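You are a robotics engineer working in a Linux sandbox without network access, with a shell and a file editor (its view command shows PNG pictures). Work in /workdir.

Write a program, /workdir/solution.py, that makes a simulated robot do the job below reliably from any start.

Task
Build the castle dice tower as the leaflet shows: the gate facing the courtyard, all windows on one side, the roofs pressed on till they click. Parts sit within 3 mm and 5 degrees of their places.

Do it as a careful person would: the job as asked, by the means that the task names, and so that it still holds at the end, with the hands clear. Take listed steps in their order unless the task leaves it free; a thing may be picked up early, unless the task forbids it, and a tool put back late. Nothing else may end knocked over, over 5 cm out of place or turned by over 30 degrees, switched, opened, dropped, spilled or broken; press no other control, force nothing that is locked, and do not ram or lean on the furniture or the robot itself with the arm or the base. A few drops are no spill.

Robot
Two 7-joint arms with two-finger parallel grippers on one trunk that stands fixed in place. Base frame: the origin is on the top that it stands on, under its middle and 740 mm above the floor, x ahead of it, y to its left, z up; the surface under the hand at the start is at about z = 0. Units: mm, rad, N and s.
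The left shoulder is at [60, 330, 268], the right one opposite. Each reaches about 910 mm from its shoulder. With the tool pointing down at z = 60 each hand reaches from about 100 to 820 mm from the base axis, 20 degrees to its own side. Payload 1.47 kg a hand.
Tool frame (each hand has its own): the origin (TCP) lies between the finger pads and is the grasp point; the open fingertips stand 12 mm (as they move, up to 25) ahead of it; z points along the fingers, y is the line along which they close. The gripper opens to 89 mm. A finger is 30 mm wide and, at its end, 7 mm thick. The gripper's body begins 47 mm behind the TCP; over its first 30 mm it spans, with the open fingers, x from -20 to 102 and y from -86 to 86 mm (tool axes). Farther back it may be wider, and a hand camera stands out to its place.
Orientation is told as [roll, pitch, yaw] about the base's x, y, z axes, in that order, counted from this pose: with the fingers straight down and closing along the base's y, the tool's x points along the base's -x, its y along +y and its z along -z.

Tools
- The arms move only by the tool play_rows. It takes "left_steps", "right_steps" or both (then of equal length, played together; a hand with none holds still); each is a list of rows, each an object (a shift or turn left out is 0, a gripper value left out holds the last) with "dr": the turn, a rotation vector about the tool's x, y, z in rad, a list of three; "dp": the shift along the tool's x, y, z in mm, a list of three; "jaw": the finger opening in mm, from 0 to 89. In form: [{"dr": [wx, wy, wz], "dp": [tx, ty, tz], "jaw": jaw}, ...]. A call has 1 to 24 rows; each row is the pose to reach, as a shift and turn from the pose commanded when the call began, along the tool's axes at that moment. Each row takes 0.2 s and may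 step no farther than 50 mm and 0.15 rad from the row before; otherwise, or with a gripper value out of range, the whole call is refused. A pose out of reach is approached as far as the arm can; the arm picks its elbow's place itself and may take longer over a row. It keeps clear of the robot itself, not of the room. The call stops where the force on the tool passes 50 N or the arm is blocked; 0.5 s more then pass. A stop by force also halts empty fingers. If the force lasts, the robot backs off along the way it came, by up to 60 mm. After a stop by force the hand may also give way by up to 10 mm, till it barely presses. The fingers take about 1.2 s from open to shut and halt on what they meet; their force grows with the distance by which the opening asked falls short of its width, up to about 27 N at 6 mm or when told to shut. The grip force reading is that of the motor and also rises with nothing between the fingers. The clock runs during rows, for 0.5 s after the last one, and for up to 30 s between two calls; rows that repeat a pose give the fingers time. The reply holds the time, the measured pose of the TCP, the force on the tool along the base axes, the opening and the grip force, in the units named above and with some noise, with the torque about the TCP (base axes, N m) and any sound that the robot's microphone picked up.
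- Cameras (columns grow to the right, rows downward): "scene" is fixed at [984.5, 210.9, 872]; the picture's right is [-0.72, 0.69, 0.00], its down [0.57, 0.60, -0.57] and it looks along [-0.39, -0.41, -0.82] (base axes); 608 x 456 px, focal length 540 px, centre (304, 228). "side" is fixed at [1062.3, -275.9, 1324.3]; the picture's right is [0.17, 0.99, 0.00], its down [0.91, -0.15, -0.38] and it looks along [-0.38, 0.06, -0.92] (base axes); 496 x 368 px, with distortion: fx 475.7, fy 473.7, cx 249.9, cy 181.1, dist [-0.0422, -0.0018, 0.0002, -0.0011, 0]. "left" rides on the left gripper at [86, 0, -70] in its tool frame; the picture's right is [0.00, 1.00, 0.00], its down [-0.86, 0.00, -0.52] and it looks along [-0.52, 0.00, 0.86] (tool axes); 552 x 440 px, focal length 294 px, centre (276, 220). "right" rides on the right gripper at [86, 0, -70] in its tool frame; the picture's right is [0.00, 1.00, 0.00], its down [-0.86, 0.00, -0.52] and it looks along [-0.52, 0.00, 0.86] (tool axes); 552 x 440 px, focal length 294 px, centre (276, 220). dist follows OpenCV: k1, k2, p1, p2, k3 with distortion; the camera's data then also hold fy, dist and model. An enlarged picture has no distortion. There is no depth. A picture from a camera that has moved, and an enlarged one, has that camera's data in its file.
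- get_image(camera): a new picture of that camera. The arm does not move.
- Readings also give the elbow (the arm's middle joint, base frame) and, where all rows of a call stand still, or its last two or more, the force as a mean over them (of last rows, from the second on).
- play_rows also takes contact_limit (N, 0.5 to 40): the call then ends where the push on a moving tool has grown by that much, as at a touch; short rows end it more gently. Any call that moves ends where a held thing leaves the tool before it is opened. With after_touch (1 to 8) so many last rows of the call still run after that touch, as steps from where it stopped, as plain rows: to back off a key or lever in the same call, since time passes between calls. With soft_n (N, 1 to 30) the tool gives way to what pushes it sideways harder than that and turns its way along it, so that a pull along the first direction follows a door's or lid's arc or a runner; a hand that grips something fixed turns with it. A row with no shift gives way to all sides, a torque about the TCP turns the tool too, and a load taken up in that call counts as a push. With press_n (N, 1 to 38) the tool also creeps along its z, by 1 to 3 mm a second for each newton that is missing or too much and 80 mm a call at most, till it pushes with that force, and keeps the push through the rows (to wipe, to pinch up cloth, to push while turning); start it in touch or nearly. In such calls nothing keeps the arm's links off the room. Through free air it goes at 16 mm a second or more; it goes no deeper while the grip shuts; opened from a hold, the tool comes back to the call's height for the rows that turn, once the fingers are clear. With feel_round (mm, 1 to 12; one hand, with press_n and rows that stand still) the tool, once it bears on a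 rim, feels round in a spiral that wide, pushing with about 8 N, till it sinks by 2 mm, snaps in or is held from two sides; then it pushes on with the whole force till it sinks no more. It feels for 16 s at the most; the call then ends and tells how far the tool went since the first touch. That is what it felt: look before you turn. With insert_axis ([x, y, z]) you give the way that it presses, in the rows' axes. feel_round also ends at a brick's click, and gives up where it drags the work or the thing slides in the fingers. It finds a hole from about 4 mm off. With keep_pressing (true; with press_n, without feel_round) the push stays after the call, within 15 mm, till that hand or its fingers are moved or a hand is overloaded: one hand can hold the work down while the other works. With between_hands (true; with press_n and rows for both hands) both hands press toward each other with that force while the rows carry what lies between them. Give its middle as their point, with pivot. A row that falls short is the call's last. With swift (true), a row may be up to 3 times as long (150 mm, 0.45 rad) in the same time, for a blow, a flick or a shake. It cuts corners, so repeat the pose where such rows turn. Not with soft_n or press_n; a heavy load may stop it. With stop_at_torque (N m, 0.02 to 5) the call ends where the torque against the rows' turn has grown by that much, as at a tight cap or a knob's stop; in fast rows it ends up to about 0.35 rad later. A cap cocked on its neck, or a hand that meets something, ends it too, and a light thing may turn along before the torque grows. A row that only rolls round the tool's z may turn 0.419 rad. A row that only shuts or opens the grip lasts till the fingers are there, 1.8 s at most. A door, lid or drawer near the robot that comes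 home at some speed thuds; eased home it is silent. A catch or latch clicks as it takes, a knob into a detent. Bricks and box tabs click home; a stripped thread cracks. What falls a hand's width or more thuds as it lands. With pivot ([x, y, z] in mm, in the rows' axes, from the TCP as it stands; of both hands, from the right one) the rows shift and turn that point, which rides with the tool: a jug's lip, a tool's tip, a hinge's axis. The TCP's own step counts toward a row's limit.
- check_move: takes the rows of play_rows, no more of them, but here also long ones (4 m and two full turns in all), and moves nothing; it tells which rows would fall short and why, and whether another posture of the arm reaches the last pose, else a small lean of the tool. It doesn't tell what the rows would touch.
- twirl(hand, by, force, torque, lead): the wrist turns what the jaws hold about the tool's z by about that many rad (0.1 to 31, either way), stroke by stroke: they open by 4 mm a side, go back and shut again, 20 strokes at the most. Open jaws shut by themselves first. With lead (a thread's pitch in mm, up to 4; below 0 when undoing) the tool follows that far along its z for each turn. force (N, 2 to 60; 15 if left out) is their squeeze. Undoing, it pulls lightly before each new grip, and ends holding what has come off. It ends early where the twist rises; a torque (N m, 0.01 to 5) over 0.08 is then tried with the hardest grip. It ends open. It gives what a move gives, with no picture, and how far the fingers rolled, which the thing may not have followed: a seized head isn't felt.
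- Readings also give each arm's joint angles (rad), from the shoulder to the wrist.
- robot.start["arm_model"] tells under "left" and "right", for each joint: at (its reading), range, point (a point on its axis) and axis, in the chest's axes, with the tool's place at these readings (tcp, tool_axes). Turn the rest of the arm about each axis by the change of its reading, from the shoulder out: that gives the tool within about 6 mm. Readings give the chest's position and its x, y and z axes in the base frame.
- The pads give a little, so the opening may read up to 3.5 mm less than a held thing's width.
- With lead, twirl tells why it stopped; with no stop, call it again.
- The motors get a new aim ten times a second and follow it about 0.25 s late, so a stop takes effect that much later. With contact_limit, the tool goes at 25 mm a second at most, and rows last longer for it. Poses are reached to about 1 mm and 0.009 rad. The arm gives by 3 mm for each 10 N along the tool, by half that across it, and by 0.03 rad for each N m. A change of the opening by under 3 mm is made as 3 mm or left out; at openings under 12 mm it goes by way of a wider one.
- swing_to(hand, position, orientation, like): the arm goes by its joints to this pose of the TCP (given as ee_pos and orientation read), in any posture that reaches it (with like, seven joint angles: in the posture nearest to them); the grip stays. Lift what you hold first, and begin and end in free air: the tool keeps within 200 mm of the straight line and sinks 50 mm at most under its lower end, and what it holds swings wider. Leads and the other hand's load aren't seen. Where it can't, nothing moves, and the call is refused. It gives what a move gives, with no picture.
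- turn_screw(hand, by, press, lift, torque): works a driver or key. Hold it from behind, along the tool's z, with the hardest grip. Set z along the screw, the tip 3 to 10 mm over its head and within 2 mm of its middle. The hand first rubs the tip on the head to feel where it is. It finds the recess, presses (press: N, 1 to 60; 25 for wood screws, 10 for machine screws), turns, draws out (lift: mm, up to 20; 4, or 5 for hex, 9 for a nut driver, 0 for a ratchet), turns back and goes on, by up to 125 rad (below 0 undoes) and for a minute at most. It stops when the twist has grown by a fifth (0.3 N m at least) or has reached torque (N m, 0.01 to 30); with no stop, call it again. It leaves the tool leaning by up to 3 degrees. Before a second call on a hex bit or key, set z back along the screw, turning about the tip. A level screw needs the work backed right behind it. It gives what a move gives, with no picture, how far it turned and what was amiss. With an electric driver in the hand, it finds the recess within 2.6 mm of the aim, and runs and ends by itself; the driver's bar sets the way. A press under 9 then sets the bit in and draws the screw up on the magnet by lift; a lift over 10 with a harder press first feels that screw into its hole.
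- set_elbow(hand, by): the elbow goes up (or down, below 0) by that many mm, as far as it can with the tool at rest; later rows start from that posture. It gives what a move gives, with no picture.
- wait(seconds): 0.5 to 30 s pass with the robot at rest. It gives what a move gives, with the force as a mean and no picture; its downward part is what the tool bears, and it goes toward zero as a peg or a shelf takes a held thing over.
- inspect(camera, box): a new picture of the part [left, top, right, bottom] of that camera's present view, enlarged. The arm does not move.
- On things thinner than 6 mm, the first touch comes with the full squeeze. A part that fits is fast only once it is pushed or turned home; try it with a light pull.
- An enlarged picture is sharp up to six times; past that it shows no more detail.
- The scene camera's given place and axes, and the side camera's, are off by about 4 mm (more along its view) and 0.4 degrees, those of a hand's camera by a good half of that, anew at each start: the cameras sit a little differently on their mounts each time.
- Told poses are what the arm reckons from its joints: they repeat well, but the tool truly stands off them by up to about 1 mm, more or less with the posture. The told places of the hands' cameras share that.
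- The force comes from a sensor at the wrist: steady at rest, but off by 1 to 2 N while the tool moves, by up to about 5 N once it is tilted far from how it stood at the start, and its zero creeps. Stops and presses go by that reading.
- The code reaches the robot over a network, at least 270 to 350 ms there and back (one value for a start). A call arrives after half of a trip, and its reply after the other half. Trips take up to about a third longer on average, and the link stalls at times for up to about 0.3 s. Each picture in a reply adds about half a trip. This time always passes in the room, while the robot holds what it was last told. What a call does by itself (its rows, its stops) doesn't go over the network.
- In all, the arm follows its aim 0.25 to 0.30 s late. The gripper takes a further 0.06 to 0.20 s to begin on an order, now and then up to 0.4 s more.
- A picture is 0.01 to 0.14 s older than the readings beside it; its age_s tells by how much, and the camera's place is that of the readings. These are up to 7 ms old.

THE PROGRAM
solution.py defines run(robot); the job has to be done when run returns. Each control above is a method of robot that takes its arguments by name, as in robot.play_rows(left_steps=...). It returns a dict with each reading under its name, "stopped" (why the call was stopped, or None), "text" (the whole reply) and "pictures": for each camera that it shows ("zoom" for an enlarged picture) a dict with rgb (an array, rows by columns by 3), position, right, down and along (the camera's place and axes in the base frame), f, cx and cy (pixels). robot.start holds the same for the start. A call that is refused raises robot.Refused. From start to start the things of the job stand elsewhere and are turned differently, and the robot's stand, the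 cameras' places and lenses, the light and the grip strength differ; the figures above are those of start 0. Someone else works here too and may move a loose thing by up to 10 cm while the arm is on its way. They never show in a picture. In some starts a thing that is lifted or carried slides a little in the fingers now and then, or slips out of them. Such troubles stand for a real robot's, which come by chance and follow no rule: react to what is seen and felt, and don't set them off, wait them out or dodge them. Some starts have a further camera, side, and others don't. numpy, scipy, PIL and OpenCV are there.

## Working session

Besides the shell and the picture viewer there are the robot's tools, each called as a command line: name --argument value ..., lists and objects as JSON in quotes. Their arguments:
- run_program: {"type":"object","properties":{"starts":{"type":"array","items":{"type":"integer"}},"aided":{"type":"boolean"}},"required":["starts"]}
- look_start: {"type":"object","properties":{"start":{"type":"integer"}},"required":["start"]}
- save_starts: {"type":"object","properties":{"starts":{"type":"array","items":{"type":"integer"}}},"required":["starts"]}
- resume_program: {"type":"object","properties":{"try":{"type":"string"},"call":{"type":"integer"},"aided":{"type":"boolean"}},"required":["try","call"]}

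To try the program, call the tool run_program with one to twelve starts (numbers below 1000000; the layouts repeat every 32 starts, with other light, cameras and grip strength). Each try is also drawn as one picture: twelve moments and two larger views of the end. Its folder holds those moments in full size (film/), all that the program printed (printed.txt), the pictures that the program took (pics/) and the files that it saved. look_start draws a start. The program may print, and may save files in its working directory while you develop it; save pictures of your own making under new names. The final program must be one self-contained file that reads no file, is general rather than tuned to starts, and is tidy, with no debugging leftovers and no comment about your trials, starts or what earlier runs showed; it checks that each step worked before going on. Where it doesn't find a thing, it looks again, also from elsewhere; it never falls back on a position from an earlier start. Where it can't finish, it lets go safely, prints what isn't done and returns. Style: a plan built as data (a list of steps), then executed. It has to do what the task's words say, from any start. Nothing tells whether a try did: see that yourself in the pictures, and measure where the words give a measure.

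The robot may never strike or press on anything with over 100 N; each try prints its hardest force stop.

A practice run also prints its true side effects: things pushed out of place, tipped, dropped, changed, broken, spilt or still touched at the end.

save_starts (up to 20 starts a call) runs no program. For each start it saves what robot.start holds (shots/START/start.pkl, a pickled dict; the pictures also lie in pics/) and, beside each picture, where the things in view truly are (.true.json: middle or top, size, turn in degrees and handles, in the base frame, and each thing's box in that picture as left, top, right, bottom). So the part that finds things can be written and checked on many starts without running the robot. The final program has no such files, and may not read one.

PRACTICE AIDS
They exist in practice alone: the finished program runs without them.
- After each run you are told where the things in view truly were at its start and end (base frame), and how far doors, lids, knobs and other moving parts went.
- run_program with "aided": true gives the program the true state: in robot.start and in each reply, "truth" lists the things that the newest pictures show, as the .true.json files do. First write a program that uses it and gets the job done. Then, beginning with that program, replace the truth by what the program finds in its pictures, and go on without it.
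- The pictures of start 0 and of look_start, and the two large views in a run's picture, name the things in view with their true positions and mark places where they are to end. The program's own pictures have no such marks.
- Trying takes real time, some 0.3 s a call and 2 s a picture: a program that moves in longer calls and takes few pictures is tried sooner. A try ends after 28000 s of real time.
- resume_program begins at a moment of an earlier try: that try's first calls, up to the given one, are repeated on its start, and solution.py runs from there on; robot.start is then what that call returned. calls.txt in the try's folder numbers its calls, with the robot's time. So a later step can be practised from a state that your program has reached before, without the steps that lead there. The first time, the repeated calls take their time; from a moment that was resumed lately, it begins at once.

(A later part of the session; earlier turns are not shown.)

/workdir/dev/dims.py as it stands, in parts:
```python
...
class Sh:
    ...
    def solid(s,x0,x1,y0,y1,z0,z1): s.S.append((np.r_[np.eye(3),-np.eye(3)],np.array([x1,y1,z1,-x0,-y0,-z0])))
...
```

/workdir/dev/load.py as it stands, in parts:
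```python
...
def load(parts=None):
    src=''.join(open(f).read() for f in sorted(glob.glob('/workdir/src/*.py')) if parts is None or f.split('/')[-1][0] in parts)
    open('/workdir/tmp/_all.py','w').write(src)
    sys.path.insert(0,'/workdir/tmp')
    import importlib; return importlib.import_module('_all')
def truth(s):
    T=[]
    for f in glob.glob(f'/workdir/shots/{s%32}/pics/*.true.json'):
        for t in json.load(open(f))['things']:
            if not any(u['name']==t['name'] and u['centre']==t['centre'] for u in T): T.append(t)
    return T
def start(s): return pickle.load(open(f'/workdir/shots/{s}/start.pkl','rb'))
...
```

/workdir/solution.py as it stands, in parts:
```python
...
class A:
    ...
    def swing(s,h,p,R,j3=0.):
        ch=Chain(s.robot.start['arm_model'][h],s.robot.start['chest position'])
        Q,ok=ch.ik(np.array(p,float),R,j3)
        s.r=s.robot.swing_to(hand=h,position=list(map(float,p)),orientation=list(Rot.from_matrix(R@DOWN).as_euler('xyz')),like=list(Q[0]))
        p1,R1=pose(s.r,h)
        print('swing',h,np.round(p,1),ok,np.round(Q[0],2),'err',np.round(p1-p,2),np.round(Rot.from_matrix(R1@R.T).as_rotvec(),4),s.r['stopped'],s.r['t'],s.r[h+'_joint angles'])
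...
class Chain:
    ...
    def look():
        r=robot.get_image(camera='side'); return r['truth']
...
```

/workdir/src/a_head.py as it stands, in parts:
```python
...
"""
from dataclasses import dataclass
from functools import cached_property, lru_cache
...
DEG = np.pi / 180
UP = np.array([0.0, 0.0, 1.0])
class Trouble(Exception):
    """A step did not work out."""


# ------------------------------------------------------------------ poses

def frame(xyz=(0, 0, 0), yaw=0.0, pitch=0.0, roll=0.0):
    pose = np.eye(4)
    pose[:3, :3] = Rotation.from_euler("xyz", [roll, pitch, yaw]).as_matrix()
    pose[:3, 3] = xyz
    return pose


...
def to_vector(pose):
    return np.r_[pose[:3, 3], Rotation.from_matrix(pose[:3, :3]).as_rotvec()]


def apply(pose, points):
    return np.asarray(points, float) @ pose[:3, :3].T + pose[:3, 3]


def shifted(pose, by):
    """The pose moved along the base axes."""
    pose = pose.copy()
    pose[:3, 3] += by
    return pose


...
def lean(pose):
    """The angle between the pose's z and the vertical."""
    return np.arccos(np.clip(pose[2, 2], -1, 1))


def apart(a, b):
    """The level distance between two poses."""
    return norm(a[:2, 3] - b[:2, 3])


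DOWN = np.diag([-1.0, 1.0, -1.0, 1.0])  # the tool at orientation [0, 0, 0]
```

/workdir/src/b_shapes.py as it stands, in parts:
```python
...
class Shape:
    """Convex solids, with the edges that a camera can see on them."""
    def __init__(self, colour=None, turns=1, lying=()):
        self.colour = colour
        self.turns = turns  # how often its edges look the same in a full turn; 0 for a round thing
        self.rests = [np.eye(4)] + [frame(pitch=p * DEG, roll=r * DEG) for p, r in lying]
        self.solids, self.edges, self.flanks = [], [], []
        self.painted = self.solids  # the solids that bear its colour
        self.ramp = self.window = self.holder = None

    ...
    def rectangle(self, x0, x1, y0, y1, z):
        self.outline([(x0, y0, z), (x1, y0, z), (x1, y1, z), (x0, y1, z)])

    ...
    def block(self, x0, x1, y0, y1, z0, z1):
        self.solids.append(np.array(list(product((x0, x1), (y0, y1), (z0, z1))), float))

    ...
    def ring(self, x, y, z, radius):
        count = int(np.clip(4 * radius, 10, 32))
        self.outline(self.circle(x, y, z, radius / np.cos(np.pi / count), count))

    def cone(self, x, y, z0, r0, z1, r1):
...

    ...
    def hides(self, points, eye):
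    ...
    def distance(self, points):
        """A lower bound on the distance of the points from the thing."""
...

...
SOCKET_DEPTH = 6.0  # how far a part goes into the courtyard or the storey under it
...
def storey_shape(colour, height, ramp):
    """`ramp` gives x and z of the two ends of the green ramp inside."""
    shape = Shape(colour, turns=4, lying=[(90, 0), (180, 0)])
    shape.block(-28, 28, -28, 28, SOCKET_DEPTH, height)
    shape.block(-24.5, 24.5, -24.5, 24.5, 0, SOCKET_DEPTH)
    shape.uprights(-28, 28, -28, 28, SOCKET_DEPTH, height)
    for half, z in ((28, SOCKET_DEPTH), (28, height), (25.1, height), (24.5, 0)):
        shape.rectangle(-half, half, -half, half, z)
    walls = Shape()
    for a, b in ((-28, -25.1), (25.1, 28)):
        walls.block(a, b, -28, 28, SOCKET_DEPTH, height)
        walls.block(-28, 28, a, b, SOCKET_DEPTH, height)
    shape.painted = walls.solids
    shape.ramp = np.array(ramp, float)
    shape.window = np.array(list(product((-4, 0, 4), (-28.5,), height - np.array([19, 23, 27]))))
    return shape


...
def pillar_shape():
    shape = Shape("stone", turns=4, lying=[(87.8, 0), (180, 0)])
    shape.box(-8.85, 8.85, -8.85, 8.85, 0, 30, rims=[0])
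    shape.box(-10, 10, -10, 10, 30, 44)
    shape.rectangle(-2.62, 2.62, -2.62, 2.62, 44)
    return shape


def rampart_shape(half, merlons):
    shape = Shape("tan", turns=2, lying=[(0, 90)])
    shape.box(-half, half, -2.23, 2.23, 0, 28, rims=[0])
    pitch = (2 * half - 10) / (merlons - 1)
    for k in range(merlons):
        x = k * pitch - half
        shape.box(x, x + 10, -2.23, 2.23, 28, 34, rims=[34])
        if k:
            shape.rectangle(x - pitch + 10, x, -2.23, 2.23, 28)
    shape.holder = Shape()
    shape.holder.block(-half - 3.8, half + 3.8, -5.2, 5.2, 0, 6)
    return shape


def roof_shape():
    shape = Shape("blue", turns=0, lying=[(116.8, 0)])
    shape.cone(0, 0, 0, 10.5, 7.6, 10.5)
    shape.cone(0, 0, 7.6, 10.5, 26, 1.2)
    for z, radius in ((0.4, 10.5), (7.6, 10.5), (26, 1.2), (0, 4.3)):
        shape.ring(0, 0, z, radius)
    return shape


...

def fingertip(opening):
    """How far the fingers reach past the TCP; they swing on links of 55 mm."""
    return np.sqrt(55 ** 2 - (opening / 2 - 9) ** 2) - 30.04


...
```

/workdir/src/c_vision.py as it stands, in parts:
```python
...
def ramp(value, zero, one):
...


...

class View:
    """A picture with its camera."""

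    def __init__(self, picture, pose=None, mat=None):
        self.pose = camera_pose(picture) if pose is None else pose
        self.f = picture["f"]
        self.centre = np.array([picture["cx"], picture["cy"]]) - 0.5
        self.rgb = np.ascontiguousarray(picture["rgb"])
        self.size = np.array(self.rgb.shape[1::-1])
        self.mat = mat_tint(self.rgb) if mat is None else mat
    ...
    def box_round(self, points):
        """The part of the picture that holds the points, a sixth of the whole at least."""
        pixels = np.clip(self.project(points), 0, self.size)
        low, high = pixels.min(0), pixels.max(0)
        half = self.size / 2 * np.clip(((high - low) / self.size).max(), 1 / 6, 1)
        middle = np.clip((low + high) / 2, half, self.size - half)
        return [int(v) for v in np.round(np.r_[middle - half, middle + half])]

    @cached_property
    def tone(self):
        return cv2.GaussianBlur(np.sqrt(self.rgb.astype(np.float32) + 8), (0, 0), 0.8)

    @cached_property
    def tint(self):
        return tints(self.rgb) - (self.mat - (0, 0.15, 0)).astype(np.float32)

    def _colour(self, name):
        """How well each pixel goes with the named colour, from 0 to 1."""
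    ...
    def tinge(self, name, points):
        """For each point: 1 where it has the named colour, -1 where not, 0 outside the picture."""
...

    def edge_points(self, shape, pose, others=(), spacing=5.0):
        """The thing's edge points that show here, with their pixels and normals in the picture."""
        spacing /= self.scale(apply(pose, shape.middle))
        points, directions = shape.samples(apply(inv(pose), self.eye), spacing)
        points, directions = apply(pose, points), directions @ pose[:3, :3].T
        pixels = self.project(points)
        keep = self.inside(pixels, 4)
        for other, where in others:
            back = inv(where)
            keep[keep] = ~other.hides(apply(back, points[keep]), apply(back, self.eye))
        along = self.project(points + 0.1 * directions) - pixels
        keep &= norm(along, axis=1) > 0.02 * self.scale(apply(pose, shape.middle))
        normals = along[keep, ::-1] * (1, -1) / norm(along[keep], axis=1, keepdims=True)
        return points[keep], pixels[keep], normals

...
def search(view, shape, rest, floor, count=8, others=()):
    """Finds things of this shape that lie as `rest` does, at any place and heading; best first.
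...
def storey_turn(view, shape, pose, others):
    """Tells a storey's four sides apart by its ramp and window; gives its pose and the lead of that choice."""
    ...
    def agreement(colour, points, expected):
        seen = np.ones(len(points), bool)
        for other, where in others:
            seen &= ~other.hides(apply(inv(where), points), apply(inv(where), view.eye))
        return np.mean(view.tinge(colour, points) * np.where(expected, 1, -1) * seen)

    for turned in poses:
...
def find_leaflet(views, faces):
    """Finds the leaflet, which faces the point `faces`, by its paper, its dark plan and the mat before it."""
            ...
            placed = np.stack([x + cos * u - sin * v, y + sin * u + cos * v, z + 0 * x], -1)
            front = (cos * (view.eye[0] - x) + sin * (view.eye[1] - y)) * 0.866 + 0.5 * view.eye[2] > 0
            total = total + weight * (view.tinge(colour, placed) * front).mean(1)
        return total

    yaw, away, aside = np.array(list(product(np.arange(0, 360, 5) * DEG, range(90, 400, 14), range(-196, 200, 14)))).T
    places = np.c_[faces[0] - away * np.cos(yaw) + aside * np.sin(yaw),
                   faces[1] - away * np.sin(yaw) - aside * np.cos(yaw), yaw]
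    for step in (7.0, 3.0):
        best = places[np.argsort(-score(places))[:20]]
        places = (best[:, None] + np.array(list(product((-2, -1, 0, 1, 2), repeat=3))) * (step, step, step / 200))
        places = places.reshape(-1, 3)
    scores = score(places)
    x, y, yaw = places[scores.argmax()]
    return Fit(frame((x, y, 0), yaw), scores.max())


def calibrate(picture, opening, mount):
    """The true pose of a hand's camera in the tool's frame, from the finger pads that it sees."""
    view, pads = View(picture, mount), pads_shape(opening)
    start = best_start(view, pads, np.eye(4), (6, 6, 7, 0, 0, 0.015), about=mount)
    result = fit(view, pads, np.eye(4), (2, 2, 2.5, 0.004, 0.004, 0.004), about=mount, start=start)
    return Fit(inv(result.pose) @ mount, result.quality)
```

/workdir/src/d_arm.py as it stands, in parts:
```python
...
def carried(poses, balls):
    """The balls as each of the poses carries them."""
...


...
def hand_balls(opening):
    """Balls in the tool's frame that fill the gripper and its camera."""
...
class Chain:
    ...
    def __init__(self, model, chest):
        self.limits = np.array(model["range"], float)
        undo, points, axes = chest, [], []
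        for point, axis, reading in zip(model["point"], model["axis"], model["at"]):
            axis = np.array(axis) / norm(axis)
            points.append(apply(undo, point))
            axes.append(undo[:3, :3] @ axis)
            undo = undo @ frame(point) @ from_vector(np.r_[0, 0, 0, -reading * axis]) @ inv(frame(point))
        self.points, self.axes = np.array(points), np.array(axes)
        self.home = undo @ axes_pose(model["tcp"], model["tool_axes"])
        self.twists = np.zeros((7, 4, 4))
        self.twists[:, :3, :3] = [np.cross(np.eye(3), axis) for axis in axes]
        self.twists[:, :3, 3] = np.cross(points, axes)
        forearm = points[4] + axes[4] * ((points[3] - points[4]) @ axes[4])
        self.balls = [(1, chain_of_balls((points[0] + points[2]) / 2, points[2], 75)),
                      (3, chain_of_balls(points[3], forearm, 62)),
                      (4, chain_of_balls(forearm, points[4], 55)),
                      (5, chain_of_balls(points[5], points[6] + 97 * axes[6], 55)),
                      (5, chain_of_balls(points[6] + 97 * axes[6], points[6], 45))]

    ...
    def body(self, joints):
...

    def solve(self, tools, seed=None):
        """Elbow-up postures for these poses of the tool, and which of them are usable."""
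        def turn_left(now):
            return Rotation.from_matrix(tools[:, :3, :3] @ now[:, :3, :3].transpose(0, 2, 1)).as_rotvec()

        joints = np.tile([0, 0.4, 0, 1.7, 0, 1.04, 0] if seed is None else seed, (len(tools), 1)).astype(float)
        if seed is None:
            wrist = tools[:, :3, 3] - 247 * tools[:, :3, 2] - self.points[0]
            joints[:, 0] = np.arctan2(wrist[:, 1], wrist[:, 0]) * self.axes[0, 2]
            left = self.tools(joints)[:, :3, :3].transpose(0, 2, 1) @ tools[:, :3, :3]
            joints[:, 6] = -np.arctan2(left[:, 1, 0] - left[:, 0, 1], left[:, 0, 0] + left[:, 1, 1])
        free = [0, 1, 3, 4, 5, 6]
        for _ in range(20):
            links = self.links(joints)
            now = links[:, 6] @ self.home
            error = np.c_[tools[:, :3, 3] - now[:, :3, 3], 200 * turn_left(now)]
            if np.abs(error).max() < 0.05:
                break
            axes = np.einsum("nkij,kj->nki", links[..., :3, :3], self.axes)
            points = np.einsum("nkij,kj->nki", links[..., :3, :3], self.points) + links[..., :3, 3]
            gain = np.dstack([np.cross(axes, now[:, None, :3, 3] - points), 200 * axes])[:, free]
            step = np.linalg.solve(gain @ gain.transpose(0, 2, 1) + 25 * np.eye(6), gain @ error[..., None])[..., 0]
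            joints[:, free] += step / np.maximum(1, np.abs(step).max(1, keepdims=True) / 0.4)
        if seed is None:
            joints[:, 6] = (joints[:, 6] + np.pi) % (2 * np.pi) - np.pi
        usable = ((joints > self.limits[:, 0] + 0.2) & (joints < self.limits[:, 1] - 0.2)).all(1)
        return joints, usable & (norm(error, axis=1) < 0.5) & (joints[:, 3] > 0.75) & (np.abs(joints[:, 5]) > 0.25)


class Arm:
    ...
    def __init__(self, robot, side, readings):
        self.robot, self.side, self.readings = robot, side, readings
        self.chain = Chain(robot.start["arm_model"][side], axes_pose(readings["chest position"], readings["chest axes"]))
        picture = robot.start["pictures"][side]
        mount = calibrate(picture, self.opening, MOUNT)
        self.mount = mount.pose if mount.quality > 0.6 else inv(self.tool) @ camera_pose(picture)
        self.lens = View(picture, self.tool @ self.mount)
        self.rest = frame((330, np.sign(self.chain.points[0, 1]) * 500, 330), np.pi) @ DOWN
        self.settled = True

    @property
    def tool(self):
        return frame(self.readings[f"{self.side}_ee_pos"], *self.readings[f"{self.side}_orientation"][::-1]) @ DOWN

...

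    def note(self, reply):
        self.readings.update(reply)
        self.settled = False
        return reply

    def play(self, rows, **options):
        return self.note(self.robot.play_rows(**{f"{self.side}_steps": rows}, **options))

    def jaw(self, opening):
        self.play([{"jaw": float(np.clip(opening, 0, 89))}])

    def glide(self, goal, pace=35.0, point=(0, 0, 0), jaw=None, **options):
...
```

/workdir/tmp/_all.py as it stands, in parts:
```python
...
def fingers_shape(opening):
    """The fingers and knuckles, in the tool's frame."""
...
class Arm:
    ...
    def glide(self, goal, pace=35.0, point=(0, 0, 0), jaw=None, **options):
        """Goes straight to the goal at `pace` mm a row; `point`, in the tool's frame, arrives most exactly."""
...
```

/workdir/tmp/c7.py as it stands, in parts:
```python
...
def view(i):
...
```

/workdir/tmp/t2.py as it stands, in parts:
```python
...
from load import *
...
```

```bash
cd /workdir && python3 - <<'EOF'
p='/workdir/src/d_arm.py'; s=open(p).read()
s=s.replace('''        self.balls = [(1''','''        bend = points[6] - 97 * self.home[:3, 2]
        self.balls = [(1''')
s=s.replace("points[6] + 97 * axes[6]","bend")
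s=s.replace('''            joints[:, 6] = -np.arctan2(left[:, 1, 0] - left[:, 0, 1], left[:, 0, 0] + left[:, 1, 1])
''','''            roll = np.arctan2(left[:, 1, 0] - left[:, 0, 1], left[:, 0, 0] + left[:, 1, 1])
            joints[:, 6] = roll * (self.axes[6] @ self.home[:3, 2])
''')
s=s.replace('''        self.settled = True

    @property
    def tool(self):''','''        self.settled = True
        self.load = self.grip = None

    @property
    def tool(self):''')
s=s.replace('''        self.settled = False
        return reply
''','''        self.settled = False
        if self.load:
            self.load.pose = self.tool @ inv(self.grip.hold)
            if abs(self.opening - self.grip.width) > 2.5:
                raise Slipped(f"the {self.load.kind} slipped out of the fingers")
        if reply["stopped"] and not may_stop:
            raise Trouble(f"the {self.side} arm was stopped: {reply['stopped']}")
        return reply
''')
s=s.replace("def note(self, reply):","def note(self, reply, may_stop=False):")
s=s.replace('''rows}, **options))''','''rows}, **options), "contact_limit" in options)''')
open(p,'w').write(s)

p='/workdir/src/a_head.py'; s=open(p).read()
s=s.replace('''    """A step did not work out."""
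''','''    """A step did not work out."""


class Slipped(Trouble):
    """The fingers have lost what they held."""
''')
s=s.replace("from dataclasses import dataclass","from dataclasses import dataclass, replace")
s=s.replace('''def apart(a, b):''','''def angle_between(a, b):
    return norm(to_vector(inv(a) @ b)[3:])


def apart(a, b):''')
open(p,'w').write(s)

p='/workdir/src/b_shapes.py'; s=open(p).read()
s=s.replace('''        self.solids, self.edges, self.flanks = [], [], []
''','''        self.solids, self.edges, self.flanks, self.pinches = [], [], [], []
''')
s=s.replace('''    @cached_property
    def corners(self):''','''    def pinch(self, point, yaw, width, depths, offsets=(0, -5, 5, -9, 9), cost=0.0):
        """A place to take it by, across y turned by `yaw`; the fingertips go one of the depths past the point."""
        self.pinches.append((frame(point, yaw * DEG), width, depths, offsets, cost))

    @cached_property
    def corners(self):''')
s=s.replace('''    shape.window = np.array(''','''    shape.pinch((0, 0, height - 9), 90, 56, (9,))
    shape.pinch((0, 0, height - 7), 0, 56, (6,), cost=0.8)
    shape.window = np.array(''')
s=s.replace('''    shape.block(-24.5, 24.5, -24.5, 24.5, 0, SOCKET_DEPTH)
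    return shape


def pillar''','''    shape.block(-24.5, 24.5, -24.5, 24.5, 0, SOCKET_DEPTH)
    shape.pinch((0, 0, 16), 0, 56, (7,), offsets=(0,))
    return shape


def pillar''')
s=s.replace('''    shape.rectangle(-2.62, 2.62, -2.62, 2.62, 44)
''','''    shape.rectangle(-2.62, 2.62, -2.62, 2.62, 44)
    shape.pinch((0, 0, 37), 0, 20, (7, 4))
''')
s=s.replace('''    shape.holder = Shape()
    shape.holder.block(''','''    shape.pinch((0, 0, 24), 0, 4.5, (6,))
    if half < 35:
        shape.pinch((0, 0, 22), 90, 2 * half, (1.5,), offsets=(0, -12, 12), cost=3.0)
    shape.holder = Shape()
    shape.holder.block(''')
s=s.replace('''        shape.ring(0, 0, z, radius)
    return shape''','''        shape.ring(0, 0, z, radius)
    shape.pinch((0, 0, 4.5), 0, 21, (2.5, 4), offsets=(0, -2, 2))
    return shape''')
s=s.replace('''    shape.holder = Shape()
    shape.holder.cone(''','''    shape.pinch((0, 0, 43), 0, 4.5, (7,))
    shape.pinch((9.9, 0, 41.5), 90, 24.3, (1.0,), offsets=(0, -12, 12), cost=3.0)
    shape.holder = Shape()
    shape.holder.cone(''')
s=s.replace('''def fingertip(opening):''','''def post_shape():
    """The room above the robot's middle, where a camera's post may stand."""
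    shape = Shape()
    shape.block(-50, 50, -50, 50, 0, 900)
    return shape


def fingertip(opening):''')
open(p,'w').write(s)

p='/workdir/src/c_vision.py'; s=open(p).read()
s=s.replace('''class View:
''','''def unhidden(points, eye, others):
    """Which of the points the eye sees past the other things, given as pairs of shape and pose."""
    seen = np.ones(len(points), bool)
    for shape, pose in others:
        rays, middle = points - eye, apply(pose, shape.middle) - eye
        near = seen & (norm(np.cross(rays, middle), axis=1) < shape.radius * norm(rays, axis=1))
        if near.any():
            seen[near] = ~shape.hides(apply(inv(pose), points[near]), apply(inv(pose), eye))
    return seen


class View:
''')
s=s.replace('''        for other, where in others:
            back = inv(where)
            keep[keep] = ~other.hides(apply(back, points[keep]), apply(back, self.eye))
''','''        keep[keep] = unhidden(points[keep], self.eye, others)
''')
s=s.replace('''        seen = np.ones(len(points), bool)
        for other, where in others:
            seen &= ~other.hides(apply(inv(where), points), apply(inv(where), view.eye))
        return np.mean(view.tinge(colour, points) * np.where(expected, 1, -1) * seen)
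''','''        return np.mean(view.tinge(colour, points) * np.where(expected, 1, -1) * unhidden(points, view.eye, others))
''')
s=s.replace('''    for step in (7.0, 3.0):
''','''    places = places[norm(places[:, :2], axis=1) < norm(faces[:2]) + 50]
    for step in (7.0, 3.0):
''')
s=s.replace("(6, 6, 7, 0, 0, 0.015)","(6, 6, 10, 0, 0, 0.015)")
open(p,'w').write(s)
EOF
cat > src/e_planner.py <<'EOF'


# ------------------------------------------------------------------ planning of grips and ways

HOVER = 55.0  # height from which a hand goes straight down to a part
RELEASE = 4.0  # how far each finger opens to let go


def clearance(balls, solids):
    """For each set of balls, how far it keeps off the table and the solids, up to 30 mm."""
    centres, radii = balls[..., :3], balls[..., 3]
    gaps = np.minimum(centres[..., 2] - radii, 30.0)
    low, high = (centres - radii[..., None]).min(1), (centres + radii[..., None]).max(1)
    for shape, pose in solids:
        corners = apply(pose, shape.corners)
        first, last = corners.min(0) - 30, corners.max(0) + 30
        sets = np.flatnonzero(((high > first) & (low < last)).all(1))
        reach = radii[sets, :, None]
        row, column = np.nonzero(((centres[sets] + reach > first) & (centres[sets] - reach < last)).all(2))
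        near = sets[row], column
        if len(row):
            gaps[near] = np.minimum(gaps[near], shape.distance(apply(inv(pose), centres[near])) - radii[near])
    return gaps.min(1)


def posture_costs(arm, tools, opening, solids, least=1.0):
    """How awkward each pose of the tool is to come straight down to; infinite where that cannot be done."""
    costs = np.full(len(tools), np.inf)
    wrists = tools[:, :3, 3] - 247 * tools[:, :3, 2]
    left = np.flatnonzero((np.abs(tools[:, 2, 1]) < 0.25) & (wrists[:, 2] > 70)
                          & (norm(wrists - arm.chain.points[0], axis=1) < 730))
    if len(left):
        joints, usable = arm.chain.solve(tools[left])
        above, also = arm.chain.solve(frame(HOVER * UP) @ tools[left])
        keep = usable & also & (np.abs(above - joints).max(1) < 0.6)
        left, joints = left[keep], joints[keep]
    if len(left):
        gap = clearance(carried(tools[left], hand_balls(opening)), solids)
        room = clearance(arm.chain.body(joints), solids)
        strain = ramp(np.abs(joints[:, 6]), 2.0, 3.0) + ramp(joints[:, 3], 1.2, 0.7) + ramp(np.abs(joints[:, 5]), 0.6, 0.2)
        cost = 0.5 * strain + 0.5 * ramp(gap, 5, 0) + ramp(room, 30, 0) + 0.1 * np.abs(joints[:, 4])
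        costs[left] = np.where((gap > least) & (room > 0), cost, np.inf)
    return costs


@dataclass(frozen=True, eq=False)
class Grip:
    hold: np.ndarray  # the tool in the part's frame
    width: float
    slack: float  # the room for each finger as it comes down
    cost: float


@lru_cache(None)
def grips(shape):
    """The ways to hold a part, the plainest first."""
    found = []
    for pinch, width, depths, offsets, cost in shape.pinches:
        for angle, flip, depth, offset, slack in product(np.arange(-120, 121, 7.5), (0, np.pi), depths, offsets, (6, 3)):
            hold = pinch @ frame(pitch=angle * DEG) @ frame(yaw=flip) @ DOWN
            hold = hold @ frame((offset, 0, depth - fingertip(width)))
            extra = abs(angle) / 30 + abs(offset) / 12 + 0.2 * (depth != depths[0]) + 0.4 * (slack < 6)
            found.append(Grip(hold, width, slack, cost + extra))
    return sorted(found, key=lambda grip: grip.cost)


def equal_turns(shape):
    """The turns about its z that leave a part as it was."""
    count = 1 if shape.ramp is not None else shape.turns or 24
    return [frame(yaw=2 * np.pi * k / count) for k in range(count)]


def grip_costs(arm, some, poses, solids, letting_go):
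    """Posture costs for each of some grips at each pose of the part."""
    costs = np.zeros((len(some), len(poses)))
    openings = np.array([grip.width + 2 * (RELEASE if letting_go else grip.slack) for grip in some])
    for opening in np.unique(openings):
        holds = np.array([grip.hold for grip, wide in zip(some, openings) if wide == opening])
        tools = (np.array(poses) @ holds[:, None]).reshape(-1, 4, 4)
        costs[openings == opening] = posture_costs(arm, tools, opening, solids).reshape(len(holds), -1)
    return costs


@dataclass
class Transfer:
    cost: float
    arm: Arm
    grip: Grip
    source: np.ndarray
    goal: int  # which of the goals


def best_transfer(arms, shape, pose, goals, solids, extra):
    """The best way to bring a part to one of the goals in one grip, or None.

    `extra(arm, tools)` gives further costs for the tool's poses at the goals.
    """
    sources = [pose @ turn for turn in equal_turns(shape)]
    level = [grip for grip in grips(shape)
             if any(abs(tool[2, 1]) < 0.25 and tool[2, 2] < -0.4 for tool in np.array(sources) @ grip.hold)
             and any(abs(tool[2, 1]) < 0.25 for tool in np.array(goals) @ grip.hold)]
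    best, done = None, 0
    while done < len(level) and not (best and best.cost < level[done].cost + 0.6):
        some = level[done:2 * done + 4]
        done += len(some)
        for arm in arms:
            taking = grip_costs(arm, some, sources, solids, False)
            able = np.flatnonzero(np.isfinite(taking.min(1)))
            for k, placing in zip(able, grip_costs(arm, [some[k] for k in able], goals, solids, True)):
                placing = placing + extra(arm, np.array(goals) @ some[k].hold)
                cost = some[k].cost + taking[k].min() + placing.min()
                if cost < (best.cost if best else np.inf):
                    best = Transfer(cost, arm, some[k], sources[taking[k].argmin()], placing.argmin())
    return best


def routes(arm, goal, solids):
    """Clear ways to the goal, short ones first: how far to rise, and the postures to swing through."""
    balls = hand_balls(round(arm.opening))
    if arm.load:
        points = np.concatenate([np.linspace(*edge, 4) for edge in arm.load.shape.edges])
        balls = np.r_[balls, np.c_[apply(inv(arm.grip.hold), points), np.zeros(len(points))]]
    heights = np.array([0, 30, 60, 100, 150])
    lifts = np.array([frame(height * UP) for height in heights])
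    starts, can_start = arm.chain.solve(lifts @ arm.tool, arm.joints)
    ends, can_end = arm.chain.solve(lifts @ goal)
    can_start[0] = True
    options = product(np.flatnonzero(can_start), np.flatnonzero(can_end), (0, 0.15, 0.35, 0.6))
    for a, b, back in sorted(options, key=lambda o: heights[o[0]] + heights[o[1]] + 500 * o[2] + 60 * bool(o[2])):
        between = (starts[a] + ends[b]) / 2 - back * np.array([0, 1, 0, -0.5, 0, -0.5, 0])
        stops = [starts[a]] + [between] * bool(back) + [ends[b]]
        for first, last in zip(stops, stops[1:]):
            joints = np.linspace(first, last, int(np.abs(last - first).max() / 0.06) + 3)
            tools = arm.chain.tools(joints)
            off_line = tools[:, :3, 3] - np.linspace(tools[0, :3, 3], tools[-1, :3, 3], len(tools))
            if (norm(off_line, axis=1).max() > 170 or tools[:, 2, 3].min() < tools[[0, -1], 2, 3].min() - 35
                    or clearance(carried(tools, balls), solids).min() < 14
                    or clearance(arm.chain.body(joints), solids).min() < 0):
                break
        else:
            yield heights[a], stops[1:]
EOF
cat > tmp/p1.py <<'EOF'
import sys; sys.path.insert(0,'dev')
from load import *
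M=load('abcde'); globals().update({k:v for k,v in vars(M).items() if not k.startswith('__')})
np.set_printoptions(precision=2,suppress=True,linewidth=200)
for t in truth(0)+truth(1):
    if 'roof' in t['name'] or 'short' in t['name']: print(t)
print(json.load(open('shots/0/pics/000_scene.true.json')).keys())
EOF
python3 tmp/p1.py; python3 tmp/t2.py | tail -34
```

```text
{'name': 'short rampart', 'centre': [650.0, 170.0, 21.0], 'size': [5.0, 46.0, 34.0], 'yaw': 180.0, 'tilt': 0, 'foot_top_z': [4.0, 38.0], 'box': [370, 196, 387, 202]}
{'name': 'blue turret roof', 'centre': [533.0, 5.0, 17.0], 'size': [21.0, 21.0, 26.0], 'yaw': 90.0, 'tilt': 0, 'foot_top_z': [4.0, 30.0], 'box': [310, 170, 318, 177]}
{'name': 'blue turret roof', 'centre': [511.0, 48.0, 11.0], 'size': [21.0, 21.0, 26.0], 'yaw': -99.0, 'tilt': 117, 'foot_top_z': [-6.0, 28.0], 'box': [323, 160, 332, 167]}
{'name': 'blue turret roof', 'centre': [542.0, 94.0, 11.0], 'size': [21.0, 21.0, 26.0], 'yaw': -59.0, 'tilt': 117, 'foot_top_z': [-6.0, 28.0], 'box': [341, 166, 348, 175]}
{'name': 'blue turret roof', 'centre': [533.0, 170.0, 17.0], 'size': [21.0, 21.0, 26.0], 'yaw': 90.0, 'tilt': 0, 'foot_top_z': [4.0, 30.0], 'box': [363, 162, 370, 169]}
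{'name': 'short rampart', 'centre': [277.0, 298.0, 21.0], 'size': [5.0, 46.0, 34.0], 'yaw': -140.0, 'tilt': 0, 'foot_top_z': [4.0, 38.0]}
{'name': 'blue turret roof', 'centre': [294.0, 96.0, 17.0], 'size': [21.0, 21.0, 26.0], 'yaw': 130.0, 'tilt': 0, 'foot_top_z': [4.0, 30.0], 'box': [331, 150, 341, 159]}
{'name': 'blue turret roof', 'centre': [258.0, 138.0, 17.0], 'size': [21.0, 21.0, 26.0], 'yaw': 130.0, 'tilt': 0, 'foot_top_z': [4.0, 30.0], 'box': [354, 150, 363, 160]}
{'name': 'blue turret roof', 'centre': [206.0, 173.0, 11.0], 'size': [21.0, 21.0, 26.0], 'yaw': 69.0, 'tilt': 117, 'foot_top_z': [-4.0, 26.0], 'box': [376, 140, 386, 152]}
{'name': 'blue turret roof', 'centre': [187.0, 222.0, 17.0], 'size': [21.0, 21.0, 26.0], 'yaw': 130.0, 'tilt': 0, 'foot_top_z': [4.0, 30.0], 'box': [399, 150, 409, 160]}
dict_keys(['time_s', 'things'])
0 0.93 [ 0.02  0.11 -0.04] 0.94 [ 0.01  0.16 -0.08] [ 358.13 -224.5 ] -9 5.59 1.1
1 0.86 [ 0.05  0.12 -0.33] 0.85 [ 0.1   0.12 -0.32] [ 321.59 -195.8 ] 37 3.3 1.0
2 0.89 [ 0.25  0.17 -0.26] 0.89 [ 0.12  0.15 -0.22] [ 366.22 -228.56] 1 4.81 1.3
3 0.9 [-0.18  4.78 -8.24] 0.91 [-0.03 -0.02 -0.14] [ 368.67 -217.06] -4 5.42 1.1
4 0.95 [-0.02 -0.07 -0.09] 0.95 [-0.02  0.08 -0.17] [ 346.37 -163.84] -4 4.84 1.0
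5 0.87 [ 0.08  0.14 -0.22] 0.96 [-0.16 -0.04 -0.13] [ 362.17 -149.05] 5 3.86 1.0
6 0.96 [-0.   -0.05 -0.15] 0.98 [ 0.3  -0.19 -0.05] [ 361.44 -163.22] 6 5.56 1.1
7 0.89 [-0.1  -0.13  0.06] 0.9 [ 0.06 -0.02 -0.04] [ 361.29 -232.74] -9 5.09 1.1
8 0.83 [ 0.36 -0.25 -0.25] 0.96 [-0.29  0.1  -0.36] [ 348.1  -210.99] 5 4.32 1.0
9 0.96 [-0.19  0.22  0.05] 0.94 [-0.03  0.25  0.01] [ 367. -211.] 1 2.78 1.0
10 0.93 [-0.04 -0.12 -0.23] 0.91 [ 0.24  0.11 -0.34] [ 347.94 -215.33] 5 2.56 1.0
11 0.93 [-0.33  0.13  0.1 ] 0.91 [0.42 0.22 0.  ] [ 357.04 -198.77] 4 2.62 1.2
12 0.96 [ 0.03 -0.05 -0.11] 0.97 [-0.07  0.15 -0.18] [ 352.95 -154.1 ] 1 5.08 0.9
13 0.88 [ 0.02  0.04 -0.16] 0.92 [ 0.23 -0.13 -0.11] [ 350.43 -192.86] 9 4.41 0.9
14 0.85 [-0.06  0.17 -0.35] 0.91 [ 0.12  0.18 -0.35] [ 297.16 -163.67] 36 3.28 0.7
15 0.96 [-0.1   0.21 -0.1 ] 0.92 [ 0.21  0.04 -0.03] [ 361. -169.] 3 5.27 0.8
16 0.91 [-0.08 -0.06 -0.12] 0.95 [-0.03  0.14 -0.18] [ 348.72 -186.39] -1 5.68 0.8
17 0.99 [-0.39  0.1  -0.34] 0.94 [ 0.25  0.16 -0.38] [ 358.67 -148.87] 2 3.52 0.8
18 0.95 [ 0.1   0.16 -0.35] 0.95 [ 0.24  0.06 -0.32] [ 351.88 -213.11] 5 4.63 0.8
19 0.92 [-0.01  0.19 -0.22] 0.89 [-0.18  0.09 -0.15] [ 303.36 -199.46] 40 2.89 1.0
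20 0.91 [ 0.2  -0.09  0.03] 0.89 [ 0.17 -0.04  0.  ] [ 354. -228.] 0 4.27 1.0
21 0.95 [-0.19  0.01 -0.15] 0.91 [ 0.33  5.38 -9.66] [ 357.92 -236.93] -7 3.83 1.1
22 0.94 [ 0.05 -0.18  0.08] 0.91 [-0.02  0.1  -0.03] [ 344.95 -172.1 ] 4 5.12 0.9
23 0.97 [-0.16  0.08 -0.18] 0.97 [ 0.04  0.15 -0.21] [ 352.5  -181.56] -5 5.56 0.9
24 0.95 [ 0.02  0.03 -0.15] 0.96 [-0.08 -0.31 -0.03] [ 351.66 -200.17] 8 3.69 0.8
25 0.89 [-0.21  0.32 -0.41] 0.9 [-0.24  0.08 -0.29] [ 434.68 -189.24] 28 1.95 0.8
26 0.98 [-0.15  0.05 -0.16] 0.96 [-0.01 -0.03 -0.12] [ 350. -209.] 3 4.39 0.9
27 0.9 [ 0.05 -0.08 -0.11] 0.92 [ 0.05 -0.04 -0.17] [ 355.41 -232.73] -5 4.47 0.8
28 0.88 [-0.24  0.34 -0.14] 0.91 [-0.11  0.2  -0.07] [ 300.37 -175.24] 39 2.3 0.8
29 0.92 [-0.08 -0.05  0.02] 0.93 [ 0.21  0.33 -0.15] [ 358.34 -175.48] 5 4.71 0.9
30 0.95 [-0.1   0.18 -0.33] 0.95 [-0.26  0.2  -0.36] [ 343.99 -168.85] -10 4.7 0.8
31 0.96 [ 0.32  0.4  -0.3 ] 0.92 [ 0.13 -0.1  -0.12] [ 345.28 -166.49] -8 4.9 1.0
```

```bash
cd /workdir && cat > src/f_table.py <<'EOF'


# ------------------------------------------------------------------ what is on the table

GROUNDS = {"courtyard": COURT_TOP, "orange tray": TRAY_FLOOR, "white tray": TRAY_FLOOR}
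OVERVIEW = 285.0  # the tool's height for a look over the table
SURE = 0.55  # the quality from which a thing counts as seen


@dataclass(eq=False)
class Thing:
    kind: str
    pose: np.ndarray
    seat: np.ndarray = None  # its place in the courtyard's frame, once it is built in

    @property
    def shape(self):
        return SHAPES[self.kind]

    @property
    def middle(self):
        return apply(self.pose, self.shape.middle)

    def surroundings(self, margin):
        corners = apply(self.pose, self.shape.corners)
        return np.concatenate([corners + step for step in margin * np.r_[np.eye(3)[:2], -np.eye(3)[:2]]])


class Table:
    """Keeps track of the things on the table and moves the arms among them."""

    def __init__(self, robot, stock):
        self.robot, self.stock = robot, stock
        readings = dict(robot.start)
        self.arms = [Arm(robot, side, readings) for side in ("left", "right")]
        self.things, self.fixtures = [], [(post_shape(), np.eye(4))]

    def all(self, kind):
        return [thing for thing in self.things if thing.kind == kind]

    def missing(self):
        return [kind for kind, count in self.stock.items() if len(self.all(kind)) < count]

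    def solids(self, *but):
        return [(thing.shape, thing.pose) for thing in self.things if thing not in but] + self.fixtures

    def occluders(self, arm, *but):
        return self.solids(*but) + [(fingers_shape(round(arm.opening)), arm.tool)]

    def ground(self, point):
        """The level of what a loose part would stand on at the point."""
        for kind, level in GROUNDS.items():
            for thing in self.all(kind):
                if (np.abs(apply(inv(thing.pose), point)[:2]) < thing.shape.corners[:, :2].max(0)).all():
                    return level
        return 0.0

    def relocate(self, thing, pose):
        """Notes a thing's new pose; what is built on the courtyard goes with it."""
        if thing.kind == "courtyard":
            for part in self.things:
                if part.seat is not None and part is not thing:
                    part.pose = pose @ inv(thing.pose) @ part.pose
        thing.pose = pose

    # ---- getting about

    def travel(self, arm, goal):
        for other in self.arms:
            if other is not arm and apart(other.tool, other.rest) > 30:
                self.move(other, other.rest)
        self.move(arm, goal)

    def move(self, arm, goal):
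        if norm(arm.tool[:3, 3] - goal[:3, 3]) < 4 and angle_between(arm.tool, goal) < 0.1:
            return
        base = arm.tool
        for rise, postures in routes(arm, goal, self.solids(arm.load)):
            try:
                if abs(base[2, 3] + rise - arm.tool[2, 3]) > 5 and apart(arm.tool, base) < 5:
                    arm.glide(shifted(base, rise * UP))
                for joints in postures:
                    arm.swing(arm.chain.tools(joints)[0], joints)
            except self.robot.Refused:
                if apart(arm.tool, base) < 5:
                    continue
                break
            if norm(arm.tool[:3, 3] - goal[:3, 3]) > 4:
                arm.glide(goal)
            return
        raise Trouble(f"the {arm.side} arm finds no clear way")

    def hover_over(self, point, height, arms=None):
        """Brings a hand above the point, with its camera looking down on it; gives that arm, or None."""
        options = []
        for arm in arms or self.arms:
            shoulder = arm.chain.points[0]
            outward = np.arctan2(*(point - shoulder)[1::-1])
            turns, tilts = np.array(list(product(np.arange(-90, 91, 30) * DEG, (0, 0.25, 0.5)))).T
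            tools = np.array([frame((*point[:2], 0), outward, -tilt) @ frame(height * UP, np.pi + turn) @ DOWN
                              for turn, tilt in zip(turns, tilts)])
            costs = posture_costs(arm, tools, 89, self.solids(arm.load), least=20) + np.abs(turns) + 4 * tilts
            options.append((costs.min() + norm(point - arm.tool[:3, 3]) / 300, tools[costs.argmin()], arm))
        cost, tool, arm = min(options, key=lambda option: option[0])
        if np.isfinite(cost):
            self.travel(arm, tool)
            return arm
        return None

    # ---- finding things

    def candidates(self, view, kind, others, count=6):
        """What may be a thing of this kind in the view, in any of the ways it can lie."""
        shape, found = SHAPES[kind], []

        def floor(point):
            if norm(point[:2]) < 950 and unhidden(point[None], view.eye, others)[0]:
                return 0.0 if kind in GROUNDS else self.ground(point)
            return None

        for rest in shape.rests:
            found += search(view, shape, rest, floor, count, others)
        return sorted(found, key=lambda result: -result.quality)

    def is_free(self, thing):
        """Whether nothing known already takes up the thing's room."""
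        points = apply(thing.pose, [(solid.mean(0) + corner) / 2 for solid in thing.shape.solids for corner in solid])
        return all(other.shape.distance(apply(inv(other.pose), points)).min() > -1 for other in self.things
                   if other is not thing and other.kind not in GROUNDS)

    def take_stock(self, view, others, kinds):
        """Adds the missing things of these kinds that the view shows, the clearest first."""
        found = [(result.quality, Thing(kind, result.pose)) for kind in kinds if kind in self.missing()
                 for result in self.candidates(view, kind, others, 4 + 2 * self.stock[kind])]
        for quality, thing in sorted(found, key=lambda pair: -pair[0]):
            if quality > SURE and thing.kind in self.missing() and self.is_free(thing):
                self.things.append(thing)
                if thing.shape.ramp is not None and lean(thing.pose) < 0.1:
                    thing.pose = storey_turn(view, thing.shape, thing.pose, others)[0]
EOF
cat > tmp/s1.py <<'EOF'


def run(robot):
    import pickle
    table = Table(robot, {})
    scene = View(robot.start["pictures"]["scene"])
    log = []
    for kind in GROUNDS:
        r = table.candidates(scene, kind, [], 4)[0]
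        table.things.append(Thing(kind, r.pose))
    court = table.things[0]
    leaf = find_leaflet([scene] + [a.lens for a in table.arms], court.middle)
    table.things.append(Thing("leaflet", leaf.pose))
    def keep(tag, arm, view):
        log.append(dict(tag=tag, side=arm.side, pose=view.pose, f=view.f, cx=view.centre[0] + .5, cy=view.centre[1] + .5,
                        png=cv2.imencode('.png', view.rgb)[1], mat=view.mat, tool=arm.tool, opening=arm.opening))
    for thing in table.things[:3]:
        arm = table.hover_over(thing.middle, OVERVIEW)
        print(thing.kind, arm.side, arm.readings['t'], arm.joints)
        keep('full ' + thing.kind, arm, arm.look())
        keep('zoom ' + thing.kind, arm, arm.look(thing.surroundings(25)))
    pickle.dump(dict(log=log, things=[(t.kind, t.pose) for t in table.things]), open('log.pkl', 'wb'))
EOF
cat src/[a-f]*.py tmp/s1.py > solution.py
```

```text
(no output)
```

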